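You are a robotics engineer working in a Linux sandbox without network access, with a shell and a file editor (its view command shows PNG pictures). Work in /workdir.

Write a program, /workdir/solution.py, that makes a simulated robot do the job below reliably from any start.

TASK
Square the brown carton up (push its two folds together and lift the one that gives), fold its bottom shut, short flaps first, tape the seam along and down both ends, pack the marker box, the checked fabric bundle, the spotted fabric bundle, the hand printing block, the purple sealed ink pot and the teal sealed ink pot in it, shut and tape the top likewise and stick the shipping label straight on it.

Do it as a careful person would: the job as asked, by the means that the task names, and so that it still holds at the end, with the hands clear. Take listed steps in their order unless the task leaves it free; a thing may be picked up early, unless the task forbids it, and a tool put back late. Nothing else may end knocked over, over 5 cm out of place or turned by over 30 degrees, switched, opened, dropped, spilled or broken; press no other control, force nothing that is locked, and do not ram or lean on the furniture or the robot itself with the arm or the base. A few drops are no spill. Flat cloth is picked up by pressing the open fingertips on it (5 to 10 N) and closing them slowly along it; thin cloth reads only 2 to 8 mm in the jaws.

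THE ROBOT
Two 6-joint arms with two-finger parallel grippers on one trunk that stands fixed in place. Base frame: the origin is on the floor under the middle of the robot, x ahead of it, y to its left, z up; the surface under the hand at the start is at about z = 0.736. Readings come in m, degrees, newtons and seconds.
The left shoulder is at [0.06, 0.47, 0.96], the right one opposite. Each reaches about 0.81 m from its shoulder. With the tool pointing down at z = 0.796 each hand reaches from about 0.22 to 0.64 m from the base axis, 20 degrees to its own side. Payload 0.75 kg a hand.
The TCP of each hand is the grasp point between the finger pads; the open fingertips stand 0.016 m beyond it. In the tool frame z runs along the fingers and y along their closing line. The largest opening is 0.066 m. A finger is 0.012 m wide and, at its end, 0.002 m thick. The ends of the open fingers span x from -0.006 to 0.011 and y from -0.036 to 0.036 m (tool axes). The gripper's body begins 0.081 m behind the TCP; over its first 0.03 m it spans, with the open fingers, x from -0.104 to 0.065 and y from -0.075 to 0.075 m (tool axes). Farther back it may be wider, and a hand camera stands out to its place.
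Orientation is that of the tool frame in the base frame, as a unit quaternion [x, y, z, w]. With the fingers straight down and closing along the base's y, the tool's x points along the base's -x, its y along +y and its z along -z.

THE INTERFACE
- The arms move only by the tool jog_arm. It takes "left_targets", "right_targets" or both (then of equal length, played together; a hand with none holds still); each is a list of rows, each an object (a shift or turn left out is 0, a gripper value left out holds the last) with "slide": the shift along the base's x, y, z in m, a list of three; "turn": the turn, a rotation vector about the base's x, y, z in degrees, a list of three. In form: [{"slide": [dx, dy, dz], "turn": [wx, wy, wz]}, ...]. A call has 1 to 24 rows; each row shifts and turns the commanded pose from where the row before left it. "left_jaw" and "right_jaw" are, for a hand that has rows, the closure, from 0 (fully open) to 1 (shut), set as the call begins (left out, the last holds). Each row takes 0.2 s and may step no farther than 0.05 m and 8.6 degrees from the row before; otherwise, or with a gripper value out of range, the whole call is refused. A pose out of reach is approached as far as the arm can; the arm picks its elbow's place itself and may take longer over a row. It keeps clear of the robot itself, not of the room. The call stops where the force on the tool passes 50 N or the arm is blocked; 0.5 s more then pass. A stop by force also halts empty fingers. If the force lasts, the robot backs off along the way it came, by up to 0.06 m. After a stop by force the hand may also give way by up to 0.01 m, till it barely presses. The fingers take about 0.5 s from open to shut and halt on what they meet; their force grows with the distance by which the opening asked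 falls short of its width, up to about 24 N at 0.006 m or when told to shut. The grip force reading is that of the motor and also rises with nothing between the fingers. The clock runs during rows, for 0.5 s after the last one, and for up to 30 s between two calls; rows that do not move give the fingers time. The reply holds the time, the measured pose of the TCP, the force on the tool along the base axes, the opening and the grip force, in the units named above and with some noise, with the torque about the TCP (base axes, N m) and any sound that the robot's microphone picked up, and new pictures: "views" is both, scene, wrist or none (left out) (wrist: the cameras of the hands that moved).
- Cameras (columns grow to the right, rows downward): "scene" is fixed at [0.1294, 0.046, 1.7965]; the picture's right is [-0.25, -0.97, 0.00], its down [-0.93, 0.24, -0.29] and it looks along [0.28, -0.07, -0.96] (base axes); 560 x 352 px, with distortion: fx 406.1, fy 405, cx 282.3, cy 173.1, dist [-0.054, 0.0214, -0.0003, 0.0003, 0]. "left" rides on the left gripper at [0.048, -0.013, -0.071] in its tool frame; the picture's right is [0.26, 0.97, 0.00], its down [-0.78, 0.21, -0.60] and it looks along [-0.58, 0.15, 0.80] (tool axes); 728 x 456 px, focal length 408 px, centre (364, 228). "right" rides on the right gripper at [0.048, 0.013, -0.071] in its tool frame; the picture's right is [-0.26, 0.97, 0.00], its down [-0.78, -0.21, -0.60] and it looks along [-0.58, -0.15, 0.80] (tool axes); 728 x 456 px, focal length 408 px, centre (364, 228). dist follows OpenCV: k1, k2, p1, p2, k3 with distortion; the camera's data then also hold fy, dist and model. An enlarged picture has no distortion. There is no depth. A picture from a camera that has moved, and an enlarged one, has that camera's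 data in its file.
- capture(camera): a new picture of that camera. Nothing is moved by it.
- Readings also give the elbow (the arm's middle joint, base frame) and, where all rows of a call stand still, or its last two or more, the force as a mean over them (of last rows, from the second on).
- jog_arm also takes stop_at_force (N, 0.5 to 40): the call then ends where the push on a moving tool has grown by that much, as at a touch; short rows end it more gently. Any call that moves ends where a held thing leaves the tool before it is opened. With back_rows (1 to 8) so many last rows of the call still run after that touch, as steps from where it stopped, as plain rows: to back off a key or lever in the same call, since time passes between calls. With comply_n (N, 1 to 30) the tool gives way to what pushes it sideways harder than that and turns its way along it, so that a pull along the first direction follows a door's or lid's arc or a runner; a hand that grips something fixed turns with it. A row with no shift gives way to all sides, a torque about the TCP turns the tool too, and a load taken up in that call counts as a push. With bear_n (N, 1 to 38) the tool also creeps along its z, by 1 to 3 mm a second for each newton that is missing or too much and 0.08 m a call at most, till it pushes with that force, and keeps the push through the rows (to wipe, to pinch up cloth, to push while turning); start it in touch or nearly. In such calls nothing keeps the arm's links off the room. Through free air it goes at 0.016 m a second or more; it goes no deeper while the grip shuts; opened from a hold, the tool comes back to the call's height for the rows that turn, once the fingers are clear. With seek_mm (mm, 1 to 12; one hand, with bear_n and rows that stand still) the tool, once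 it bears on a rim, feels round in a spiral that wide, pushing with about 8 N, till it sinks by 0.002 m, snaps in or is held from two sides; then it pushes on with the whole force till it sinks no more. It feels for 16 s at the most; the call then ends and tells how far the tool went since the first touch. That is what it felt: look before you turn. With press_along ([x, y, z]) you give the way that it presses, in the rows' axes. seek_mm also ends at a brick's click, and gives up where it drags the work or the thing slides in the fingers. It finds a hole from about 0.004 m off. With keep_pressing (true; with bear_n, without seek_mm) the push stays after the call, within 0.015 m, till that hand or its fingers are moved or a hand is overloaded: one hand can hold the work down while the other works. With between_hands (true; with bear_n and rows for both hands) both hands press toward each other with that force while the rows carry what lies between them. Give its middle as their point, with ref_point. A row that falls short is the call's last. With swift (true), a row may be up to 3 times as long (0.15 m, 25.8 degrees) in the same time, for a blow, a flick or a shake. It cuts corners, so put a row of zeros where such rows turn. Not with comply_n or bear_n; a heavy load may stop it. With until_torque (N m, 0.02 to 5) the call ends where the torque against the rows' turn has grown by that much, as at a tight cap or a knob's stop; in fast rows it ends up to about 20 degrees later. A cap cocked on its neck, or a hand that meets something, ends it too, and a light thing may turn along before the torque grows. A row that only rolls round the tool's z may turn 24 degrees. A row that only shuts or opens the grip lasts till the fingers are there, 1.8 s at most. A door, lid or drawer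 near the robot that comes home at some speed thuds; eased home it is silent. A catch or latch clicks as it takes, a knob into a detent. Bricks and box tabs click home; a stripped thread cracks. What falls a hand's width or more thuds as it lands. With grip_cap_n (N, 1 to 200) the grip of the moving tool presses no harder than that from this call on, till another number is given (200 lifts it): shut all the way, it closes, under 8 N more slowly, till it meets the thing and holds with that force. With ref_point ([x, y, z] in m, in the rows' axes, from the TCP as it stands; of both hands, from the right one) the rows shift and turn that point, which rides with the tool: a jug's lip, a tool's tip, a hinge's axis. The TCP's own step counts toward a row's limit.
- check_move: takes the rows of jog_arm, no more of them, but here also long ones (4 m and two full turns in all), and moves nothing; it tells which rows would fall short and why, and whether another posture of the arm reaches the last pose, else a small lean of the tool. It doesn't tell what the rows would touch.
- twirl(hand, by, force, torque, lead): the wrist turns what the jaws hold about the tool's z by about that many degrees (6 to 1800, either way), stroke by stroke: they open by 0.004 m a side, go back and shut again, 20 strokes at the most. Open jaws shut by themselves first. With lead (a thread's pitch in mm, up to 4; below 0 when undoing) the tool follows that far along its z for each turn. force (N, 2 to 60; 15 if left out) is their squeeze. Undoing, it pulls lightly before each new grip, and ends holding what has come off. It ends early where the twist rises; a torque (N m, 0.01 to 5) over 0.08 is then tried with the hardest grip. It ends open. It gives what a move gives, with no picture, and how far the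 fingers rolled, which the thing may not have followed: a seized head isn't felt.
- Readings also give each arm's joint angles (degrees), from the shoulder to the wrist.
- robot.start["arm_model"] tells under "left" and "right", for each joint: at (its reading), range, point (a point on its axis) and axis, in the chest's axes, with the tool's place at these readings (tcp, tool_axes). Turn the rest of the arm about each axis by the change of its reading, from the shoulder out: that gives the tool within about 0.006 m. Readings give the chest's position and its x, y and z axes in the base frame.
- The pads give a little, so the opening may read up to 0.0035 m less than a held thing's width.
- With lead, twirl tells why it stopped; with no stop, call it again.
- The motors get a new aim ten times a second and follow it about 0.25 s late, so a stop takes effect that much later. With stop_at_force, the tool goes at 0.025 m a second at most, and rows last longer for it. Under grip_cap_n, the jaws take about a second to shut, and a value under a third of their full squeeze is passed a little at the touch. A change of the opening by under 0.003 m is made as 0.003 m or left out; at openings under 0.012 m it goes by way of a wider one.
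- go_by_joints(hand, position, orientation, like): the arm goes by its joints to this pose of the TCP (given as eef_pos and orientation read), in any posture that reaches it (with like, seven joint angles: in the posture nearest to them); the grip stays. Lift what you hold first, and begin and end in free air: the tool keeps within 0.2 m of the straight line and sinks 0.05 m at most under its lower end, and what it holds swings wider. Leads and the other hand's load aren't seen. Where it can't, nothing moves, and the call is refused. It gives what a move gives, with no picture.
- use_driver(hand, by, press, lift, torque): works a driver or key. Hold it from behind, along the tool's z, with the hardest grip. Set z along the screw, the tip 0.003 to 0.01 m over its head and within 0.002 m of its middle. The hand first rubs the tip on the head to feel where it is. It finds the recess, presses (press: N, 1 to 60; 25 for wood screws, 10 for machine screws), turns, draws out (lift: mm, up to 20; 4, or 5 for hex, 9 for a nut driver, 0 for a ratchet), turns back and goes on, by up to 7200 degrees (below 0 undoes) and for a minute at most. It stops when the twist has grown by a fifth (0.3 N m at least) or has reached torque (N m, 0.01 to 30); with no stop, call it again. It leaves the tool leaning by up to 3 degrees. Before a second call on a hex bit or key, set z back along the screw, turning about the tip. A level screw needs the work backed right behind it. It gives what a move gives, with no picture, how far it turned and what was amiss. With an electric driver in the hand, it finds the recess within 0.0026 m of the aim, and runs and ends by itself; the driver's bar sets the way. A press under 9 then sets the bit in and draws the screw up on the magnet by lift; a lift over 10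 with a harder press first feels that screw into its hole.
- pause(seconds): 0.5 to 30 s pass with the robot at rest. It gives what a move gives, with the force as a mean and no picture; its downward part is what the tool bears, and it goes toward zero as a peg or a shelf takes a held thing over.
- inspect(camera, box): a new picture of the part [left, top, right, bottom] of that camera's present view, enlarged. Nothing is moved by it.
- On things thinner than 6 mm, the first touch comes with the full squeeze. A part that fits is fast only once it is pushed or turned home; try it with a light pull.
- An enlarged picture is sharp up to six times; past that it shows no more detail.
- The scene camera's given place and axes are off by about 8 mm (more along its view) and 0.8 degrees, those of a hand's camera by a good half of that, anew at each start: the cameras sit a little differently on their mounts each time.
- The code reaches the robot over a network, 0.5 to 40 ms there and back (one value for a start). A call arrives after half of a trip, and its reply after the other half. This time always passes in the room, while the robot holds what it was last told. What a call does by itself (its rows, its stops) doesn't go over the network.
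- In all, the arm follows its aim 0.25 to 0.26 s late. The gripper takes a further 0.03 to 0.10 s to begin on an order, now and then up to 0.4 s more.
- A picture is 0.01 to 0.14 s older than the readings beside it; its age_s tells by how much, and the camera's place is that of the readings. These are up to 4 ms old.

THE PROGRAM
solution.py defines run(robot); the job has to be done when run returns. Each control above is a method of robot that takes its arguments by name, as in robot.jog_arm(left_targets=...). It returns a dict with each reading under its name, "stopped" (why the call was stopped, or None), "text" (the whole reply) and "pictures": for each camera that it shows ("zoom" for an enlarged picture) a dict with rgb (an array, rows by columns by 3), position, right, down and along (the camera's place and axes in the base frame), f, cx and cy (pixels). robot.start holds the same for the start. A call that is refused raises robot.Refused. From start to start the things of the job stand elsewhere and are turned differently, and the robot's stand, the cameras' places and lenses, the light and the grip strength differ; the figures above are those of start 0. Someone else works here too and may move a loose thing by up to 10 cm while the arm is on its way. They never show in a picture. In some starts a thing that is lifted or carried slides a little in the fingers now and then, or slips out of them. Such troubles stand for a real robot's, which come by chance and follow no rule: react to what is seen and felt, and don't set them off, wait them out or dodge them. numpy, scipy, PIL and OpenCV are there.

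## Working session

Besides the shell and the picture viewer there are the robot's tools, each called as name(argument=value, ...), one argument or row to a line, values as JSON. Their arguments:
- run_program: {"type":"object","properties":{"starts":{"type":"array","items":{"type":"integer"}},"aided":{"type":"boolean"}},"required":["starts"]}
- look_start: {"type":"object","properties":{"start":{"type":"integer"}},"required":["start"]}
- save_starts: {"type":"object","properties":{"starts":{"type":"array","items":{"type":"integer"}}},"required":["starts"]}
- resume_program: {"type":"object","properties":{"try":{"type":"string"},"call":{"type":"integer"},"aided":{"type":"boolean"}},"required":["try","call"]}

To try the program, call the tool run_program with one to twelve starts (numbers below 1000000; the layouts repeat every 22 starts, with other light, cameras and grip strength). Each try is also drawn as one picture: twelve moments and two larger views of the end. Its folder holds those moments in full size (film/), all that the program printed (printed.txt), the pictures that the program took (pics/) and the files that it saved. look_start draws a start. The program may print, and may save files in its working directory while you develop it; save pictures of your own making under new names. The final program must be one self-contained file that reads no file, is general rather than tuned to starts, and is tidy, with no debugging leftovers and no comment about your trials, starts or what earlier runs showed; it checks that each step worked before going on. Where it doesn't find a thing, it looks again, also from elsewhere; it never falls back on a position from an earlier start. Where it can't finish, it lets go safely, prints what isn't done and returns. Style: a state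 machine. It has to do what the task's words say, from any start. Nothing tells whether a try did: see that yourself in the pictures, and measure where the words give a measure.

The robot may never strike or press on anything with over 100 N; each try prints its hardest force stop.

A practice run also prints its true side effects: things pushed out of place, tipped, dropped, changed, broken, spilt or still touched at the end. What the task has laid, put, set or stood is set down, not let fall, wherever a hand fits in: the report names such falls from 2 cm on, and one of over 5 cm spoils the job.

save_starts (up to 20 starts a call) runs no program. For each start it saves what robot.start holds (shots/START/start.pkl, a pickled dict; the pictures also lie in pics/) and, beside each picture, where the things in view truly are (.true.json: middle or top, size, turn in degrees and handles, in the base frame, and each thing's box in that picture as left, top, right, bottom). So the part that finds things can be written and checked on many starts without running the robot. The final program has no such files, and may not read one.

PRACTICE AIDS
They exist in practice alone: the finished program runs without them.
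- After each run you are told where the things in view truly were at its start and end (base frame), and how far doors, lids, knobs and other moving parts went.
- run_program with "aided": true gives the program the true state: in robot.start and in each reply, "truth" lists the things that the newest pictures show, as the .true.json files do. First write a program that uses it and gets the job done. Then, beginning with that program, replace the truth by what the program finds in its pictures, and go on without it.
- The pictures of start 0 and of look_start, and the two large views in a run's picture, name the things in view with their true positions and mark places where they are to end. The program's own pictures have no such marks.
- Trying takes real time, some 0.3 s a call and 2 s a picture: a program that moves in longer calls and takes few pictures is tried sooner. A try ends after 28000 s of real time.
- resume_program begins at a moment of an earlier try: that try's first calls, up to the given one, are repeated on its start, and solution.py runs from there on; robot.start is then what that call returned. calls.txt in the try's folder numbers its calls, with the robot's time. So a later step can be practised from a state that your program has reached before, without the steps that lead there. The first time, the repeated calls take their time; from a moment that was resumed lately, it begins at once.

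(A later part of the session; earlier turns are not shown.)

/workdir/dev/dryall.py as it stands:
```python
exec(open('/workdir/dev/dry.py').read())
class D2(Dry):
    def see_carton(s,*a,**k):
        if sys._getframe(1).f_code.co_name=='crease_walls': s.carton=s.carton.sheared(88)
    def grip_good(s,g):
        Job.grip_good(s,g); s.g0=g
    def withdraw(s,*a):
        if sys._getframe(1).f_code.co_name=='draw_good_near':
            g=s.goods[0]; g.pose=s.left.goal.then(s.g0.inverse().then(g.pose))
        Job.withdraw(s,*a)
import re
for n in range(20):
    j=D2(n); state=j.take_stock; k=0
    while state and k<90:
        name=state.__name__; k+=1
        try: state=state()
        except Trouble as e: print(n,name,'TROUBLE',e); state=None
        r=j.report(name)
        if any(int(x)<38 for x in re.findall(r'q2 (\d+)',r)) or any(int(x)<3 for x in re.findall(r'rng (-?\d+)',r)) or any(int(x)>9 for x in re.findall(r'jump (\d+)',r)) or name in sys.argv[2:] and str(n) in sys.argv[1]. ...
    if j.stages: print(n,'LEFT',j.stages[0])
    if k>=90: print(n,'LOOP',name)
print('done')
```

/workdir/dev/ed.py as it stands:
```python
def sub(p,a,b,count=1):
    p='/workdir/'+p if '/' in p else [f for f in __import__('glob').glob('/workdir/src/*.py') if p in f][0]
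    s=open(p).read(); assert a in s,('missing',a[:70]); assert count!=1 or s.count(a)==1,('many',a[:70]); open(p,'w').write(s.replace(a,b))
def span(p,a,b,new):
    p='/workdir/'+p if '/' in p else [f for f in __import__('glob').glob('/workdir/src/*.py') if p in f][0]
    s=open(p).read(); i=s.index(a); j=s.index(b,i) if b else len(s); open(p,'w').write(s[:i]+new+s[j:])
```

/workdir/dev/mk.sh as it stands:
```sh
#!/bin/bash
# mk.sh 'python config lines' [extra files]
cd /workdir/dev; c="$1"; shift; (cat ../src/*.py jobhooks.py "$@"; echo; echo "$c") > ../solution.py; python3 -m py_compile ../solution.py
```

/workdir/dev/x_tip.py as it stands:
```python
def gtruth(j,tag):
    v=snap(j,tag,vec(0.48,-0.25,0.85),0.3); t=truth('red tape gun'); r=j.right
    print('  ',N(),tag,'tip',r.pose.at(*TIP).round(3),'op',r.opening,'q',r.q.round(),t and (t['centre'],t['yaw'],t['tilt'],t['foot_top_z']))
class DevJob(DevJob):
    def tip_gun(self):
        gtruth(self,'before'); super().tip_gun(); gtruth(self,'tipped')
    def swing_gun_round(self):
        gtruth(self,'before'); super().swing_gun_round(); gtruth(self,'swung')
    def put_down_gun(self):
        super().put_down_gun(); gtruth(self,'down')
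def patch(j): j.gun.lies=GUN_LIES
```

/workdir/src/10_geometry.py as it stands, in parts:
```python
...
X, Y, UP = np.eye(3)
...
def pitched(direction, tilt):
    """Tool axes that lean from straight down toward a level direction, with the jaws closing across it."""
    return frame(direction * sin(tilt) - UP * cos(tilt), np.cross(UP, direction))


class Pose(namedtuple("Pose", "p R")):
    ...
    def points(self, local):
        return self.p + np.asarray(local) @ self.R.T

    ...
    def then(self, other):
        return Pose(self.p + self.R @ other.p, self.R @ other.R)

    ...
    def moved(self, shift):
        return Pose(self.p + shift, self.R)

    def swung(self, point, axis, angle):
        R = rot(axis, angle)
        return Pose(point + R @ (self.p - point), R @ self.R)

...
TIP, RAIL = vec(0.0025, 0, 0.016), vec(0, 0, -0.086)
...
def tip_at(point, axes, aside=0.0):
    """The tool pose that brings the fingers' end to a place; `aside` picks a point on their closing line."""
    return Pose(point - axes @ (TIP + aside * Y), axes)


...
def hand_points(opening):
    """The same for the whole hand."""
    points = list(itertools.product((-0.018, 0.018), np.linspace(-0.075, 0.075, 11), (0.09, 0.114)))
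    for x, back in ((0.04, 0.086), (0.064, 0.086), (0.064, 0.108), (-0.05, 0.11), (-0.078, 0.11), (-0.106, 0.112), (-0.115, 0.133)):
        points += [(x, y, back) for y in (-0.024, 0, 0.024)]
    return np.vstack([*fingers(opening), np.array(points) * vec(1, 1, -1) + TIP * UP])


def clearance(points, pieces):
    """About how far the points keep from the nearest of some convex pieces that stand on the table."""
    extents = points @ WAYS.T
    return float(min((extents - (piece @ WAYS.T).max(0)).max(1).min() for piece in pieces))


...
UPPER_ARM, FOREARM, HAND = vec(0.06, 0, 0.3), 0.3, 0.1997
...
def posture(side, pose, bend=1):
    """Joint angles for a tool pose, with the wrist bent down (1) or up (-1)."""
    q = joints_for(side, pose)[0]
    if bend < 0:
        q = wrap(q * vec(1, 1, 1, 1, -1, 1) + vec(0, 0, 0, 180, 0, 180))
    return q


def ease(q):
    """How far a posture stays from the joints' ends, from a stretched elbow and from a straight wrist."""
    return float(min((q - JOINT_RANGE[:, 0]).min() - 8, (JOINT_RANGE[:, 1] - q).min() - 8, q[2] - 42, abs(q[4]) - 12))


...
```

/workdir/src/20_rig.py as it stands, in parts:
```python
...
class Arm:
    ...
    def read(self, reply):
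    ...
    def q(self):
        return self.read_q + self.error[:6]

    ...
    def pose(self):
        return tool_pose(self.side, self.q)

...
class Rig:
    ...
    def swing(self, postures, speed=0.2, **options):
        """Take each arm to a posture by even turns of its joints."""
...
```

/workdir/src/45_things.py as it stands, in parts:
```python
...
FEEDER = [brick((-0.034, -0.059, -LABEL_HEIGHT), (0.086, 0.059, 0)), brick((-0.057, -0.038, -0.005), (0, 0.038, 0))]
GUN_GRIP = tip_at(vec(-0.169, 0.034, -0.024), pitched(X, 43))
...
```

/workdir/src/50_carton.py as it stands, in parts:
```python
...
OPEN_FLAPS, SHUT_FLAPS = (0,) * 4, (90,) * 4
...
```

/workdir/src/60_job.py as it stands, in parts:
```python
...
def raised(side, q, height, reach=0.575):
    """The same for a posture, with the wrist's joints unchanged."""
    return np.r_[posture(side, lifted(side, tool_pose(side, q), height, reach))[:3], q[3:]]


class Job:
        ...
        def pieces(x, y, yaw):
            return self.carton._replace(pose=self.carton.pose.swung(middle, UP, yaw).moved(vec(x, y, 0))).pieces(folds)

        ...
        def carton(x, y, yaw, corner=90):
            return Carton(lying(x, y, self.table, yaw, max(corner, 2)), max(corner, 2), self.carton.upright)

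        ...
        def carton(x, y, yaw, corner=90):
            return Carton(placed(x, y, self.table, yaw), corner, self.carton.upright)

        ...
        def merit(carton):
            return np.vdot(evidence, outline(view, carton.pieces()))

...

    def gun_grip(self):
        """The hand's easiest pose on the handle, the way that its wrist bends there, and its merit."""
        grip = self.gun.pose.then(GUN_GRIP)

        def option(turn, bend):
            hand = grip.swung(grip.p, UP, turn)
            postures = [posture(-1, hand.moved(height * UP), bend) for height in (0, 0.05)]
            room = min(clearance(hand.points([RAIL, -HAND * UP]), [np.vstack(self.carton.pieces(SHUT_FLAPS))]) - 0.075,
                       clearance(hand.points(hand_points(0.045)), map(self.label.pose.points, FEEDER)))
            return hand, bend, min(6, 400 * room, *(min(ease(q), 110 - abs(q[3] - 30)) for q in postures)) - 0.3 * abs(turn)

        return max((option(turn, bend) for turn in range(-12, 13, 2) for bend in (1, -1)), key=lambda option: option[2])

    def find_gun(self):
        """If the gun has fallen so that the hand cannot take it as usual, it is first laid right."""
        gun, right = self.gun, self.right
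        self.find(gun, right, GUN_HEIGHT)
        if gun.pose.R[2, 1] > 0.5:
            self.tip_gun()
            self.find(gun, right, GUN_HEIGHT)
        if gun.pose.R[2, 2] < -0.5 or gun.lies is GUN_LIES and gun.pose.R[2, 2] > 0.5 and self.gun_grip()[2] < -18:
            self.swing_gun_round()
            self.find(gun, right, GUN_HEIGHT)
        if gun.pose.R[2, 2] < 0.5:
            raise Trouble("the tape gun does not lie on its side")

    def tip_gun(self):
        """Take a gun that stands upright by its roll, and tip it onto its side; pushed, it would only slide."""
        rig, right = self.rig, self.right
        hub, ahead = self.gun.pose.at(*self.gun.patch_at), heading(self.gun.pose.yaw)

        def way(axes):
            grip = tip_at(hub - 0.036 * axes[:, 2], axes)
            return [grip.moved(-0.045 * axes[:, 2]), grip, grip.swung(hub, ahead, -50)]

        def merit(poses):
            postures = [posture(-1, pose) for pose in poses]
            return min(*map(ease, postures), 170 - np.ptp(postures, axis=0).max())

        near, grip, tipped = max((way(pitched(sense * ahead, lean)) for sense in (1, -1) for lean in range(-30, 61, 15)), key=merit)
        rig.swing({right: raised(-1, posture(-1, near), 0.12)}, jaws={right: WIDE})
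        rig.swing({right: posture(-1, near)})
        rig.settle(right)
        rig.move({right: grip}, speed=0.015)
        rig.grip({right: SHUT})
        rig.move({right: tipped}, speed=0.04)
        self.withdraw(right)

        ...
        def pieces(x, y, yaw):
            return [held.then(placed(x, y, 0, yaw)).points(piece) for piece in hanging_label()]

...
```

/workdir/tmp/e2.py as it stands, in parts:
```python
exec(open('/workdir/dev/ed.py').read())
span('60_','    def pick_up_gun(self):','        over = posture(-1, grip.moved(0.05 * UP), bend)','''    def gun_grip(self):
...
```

View /workdir/tmp/m.png

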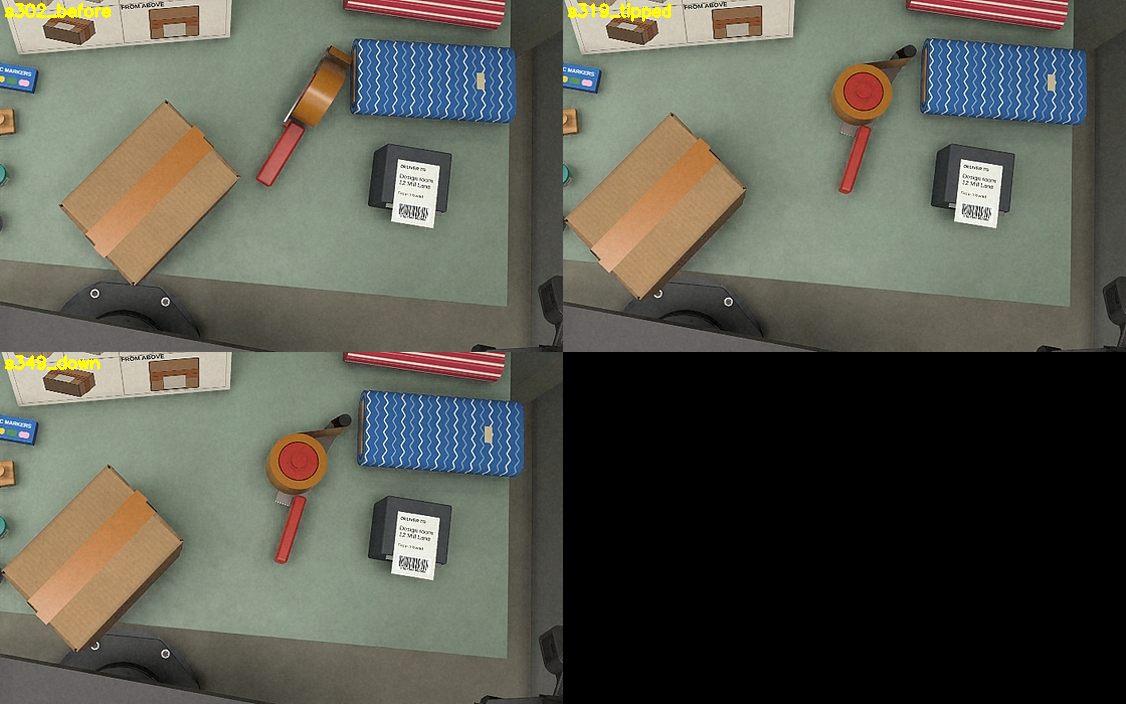

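```bash
cd /workdir; cat > tmp/e1.py <<'E'
exec(open('/workdir/dev/ed.py').read())
span('60','    def gun_grip(self):','    def find_gun(self):','''    def room_at_gun(self, hand):
        """How far the right hand keeps from the carton and from the label feeder."""
        return min(clearance(hand.points([RAIL, -HAND * UP]), [np.vstack(self.carton.pieces(SHUT_FLAPS))]) - 0.075,
                   clearance(hand.points(hand_points(0.045)), map(self.label.pose.points, FEEDER)))

    def gun_grip(self):
        """The hand's easiest pose on the handle, the way that its wrist bends there, and its merit."""
        grip = self.gun.pose.then(GUN_GRIP)

        def option(turn, bend):
            hand = grip.swung(grip.p, UP, turn)
            postures = [posture(-1, hand.moved(height * UP), bend) for height in (0, 0.05)]
            comfort = min(min(ease(q), 110 - abs(q[3] - 30)) for q in postures)
            return hand, bend, min(6, 400 * self.room_at_gun(hand), comfort) - 0.3 * abs(turn)

        return max((option(turn, bend) for turn in range(-12, 13, 2) for bend in (1, -1)), key=lambda option: option[2])

''')
span('60','        def way(axes):\n            grip = tip_at(hub','        rig.swing({right: raised(-1, posture(-1, near)','''        def way(sense, lean, turn):
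            axes = pitched(sense * ahead, lean)
            grip = tip_at(hub - 0.036 * axes[:, 2], axes)
            poses = grip.moved(-0.045 * axes[:, 2]), grip, grip.swung(hub, ahead, -50).swung(hub, UP, turn)
            postures = [posture(-1, pose) for pose in poses]
            comfort = min(*map(ease, postures), 170 - np.ptp(postures, axis=0).max())
            return *poses, min(6, 400 * min(map(self.room_at_gun, poses)), comfort) - 0.1 * abs(turn)

        options = itertools.product((1, -1), range(-30, 61, 15), range(-45, 46, 15))
        near, grip, tipped, _ = max(itertools.starmap(way, options), key=lambda option: option[3])
''')
E
python3 tmp/e1.py; dev/mk.sh "RESUME=('152_start58','tidy_gun'); STOP='REVIEW'" x_tip.py
```

```text
(no output)
```

resume_program(
  try="152_start58",
  call=294,
  aided=true,
)

```text
start 58: the program ran to its end; ended at 544 s after 53 calls; force stops 0; side effects: none; picture: runs/160_start58/film.png
truly, at the start (base frame, m): marker box middle [0.598, 0.288, 0.74], turned -90.0 degrees; brown carton inside top [0.35, 0.047, 0.819], turned -79.0 degrees; checked fabric bundle middle [0.323, 0.401, 0.746], turned -91.0 degrees; spotted fabric bundle middle [0.456, 0.374, 0.746], turned -105.0 degrees; hand printing block middle [0.506, 0.279, 0.752], turned -73.0 degrees; sealed ink pot middle [0.312, 0.257, 0.751], turned -92.0 degrees; sealed ink pot middle [0.402, 0.264, 0.751], turned -65.0 degrees; shipping label middle [0.498, -0.502, 0.805], turned -89.0 degrees; brown carton back bottom flap middle [0.334, -0.129, 0.742], turned to 0.0 degrees (shut 90.0, open 0.0); brown carton back wall middle [0.426, -0.112, 0.742], turned to 178.0 degrees (shut 90.0, open 0.0); brown carton front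 bottom flap middle [0.302, 0.038, 0.732], turned to 0.0 degrees (shut 90.0, open 0.0); brown carton left bottom flap middle [0.299, 0.073, 0.739], turned to 0.0 degrees (shut 90.0, open 0.0); brown carton left wall middle [0.387, 0.09, 0.739], turned to 2.0 degrees (shut 90.0, open 0.0); brown carton back top flap middle [0.518, -0.094, 0.742], turned to 0.0 degrees (shut 90.0, open 0.0); brown carton front top flap middle [0.486, 0.073, 0.732], turned to 0.0 degrees (shut 90.0, open 0.0); brown carton left top flap middle [0.476, 0.107, 0.739], turned to 0.0 degrees (shut 90.0, open 0.0)
truly, at the end (base frame, m): brown carton middle [0.352, -0.106, 0.867], turned -34.0 degrees; marker box middle [0.598, 0.288, 0.74], turned -90.0 degrees; brown carton inside top [0.401, -0.034, 0.911], turned -34.0 degrees; checked fabric bundle middle [0.323, 0.401, 0.746], turned -91.0 degrees; spotted fabric bundle middle [0.456, 0.374, 0.746], turned -105.0 degrees; hand printing block middle [0.506, 0.279, 0.752], turned -73.0 degrees; sealed ink pot middle [0.312, 0.257, 0.751], turned -92.0 degrees; sealed ink pot middle [0.402, 0.264, 0.751], turned -65.0 degrees; shipping label middle [0.502, -0.499, 0.805], turned -91.0 degrees; label feeder middle [0.528, -0.5, 0.768], turned -91.0 degrees
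truly, parts that move: brown carton back bottom flap turns from 90 (shut) to 0 (open) degrees: 0 at the start, 0 to 90.2 on the way, 90.2 at the end; brown carton back wall turns from 90 (shut) to 0 (open) degrees: 178 at the start, 92.3 to 178 on the way, 92.3 at the end; brown carton front bottom flap turns from 90 (shut) to 0 (open) degrees: 0 at the start, 0 to 90.2 on the way, 90.2 at the end; brown carton left bottom flap turns from 90 (shut) to 0 (open) degrees: 0 at the start, 0 to 90 on the way, 90 at the end; brown carton left wall turns from 90 (shut) to 0 (open) degrees: 2 at the start, 2 to 2 on the way, 2 at the end; brown carton back top flap turns from 90 (shut) to 0 (open) degrees: 0 at the start, 0 to 0 on the way, 0 at the end; brown carton front top flap turns from 90 (shut) to 0 (open) degrees: 0 at the start, 0 to 0.6 on the way, 0.6 at the end; brown carton left top flap turns from 90 (shut) to 0 (open) degrees: 0 at the start, 0 to 0 on the way, 0 at the end
```

```bash
cd /workdir; cat runs/160_start58/dev.txt; python3 dev/dryall.py 99 | tail
```

```text
== 294 tidy_gun t=456 k=0.62
   302 before tip [ 0.238 -0.516  1.082] op 0.0655 q [-14. -32. 112.  -0. 100. -14.] None
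   319 tipped tip [ 0.238 -0.518  1.083] op 0.0659 q [-15. -32. 112.  -0. 100. -15.] ([0.612, -0.317, 0.759], 26.0, 0, [0.73, 0.788])
    tape g scene [-3.  6.] 0 hand [-9.  6.] 0 sh 0.68
   red 0.22
   347 down tip [ 0.238 -0.518  1.083] op 0.0446 q [-15. -32. 112.   0. 100. -15.] ([0.585, -0.273, 0.759], -3.0, 0, [0.73, 0.788])
== 347 review_flaps1 t=544 k=0.62
end 347
13 stand_up       t=361 | R q2 18 q4 12 rng 7 jump 8
13 stow_good      t=481 | L q2 36 q4 83 rng 12 jump 4
done
```

```bash
cd /workdir; cp -r src src_161; dev/mk.sh "SNAPS=('fold_back','tape_far_end','let_go'); STOP=None"; cat dev/sum.sh
```

```text
#!/bin/bash
# sum.sh run : troubles of each start
for d in /workdir/runs/$1_start*; do echo "-- ${d##*start}"; grep -nE '^[a-z_]+: |NOTE|Traceback|Error|done' $d/dev.txt | cut -c1-${2:-120}; done
```

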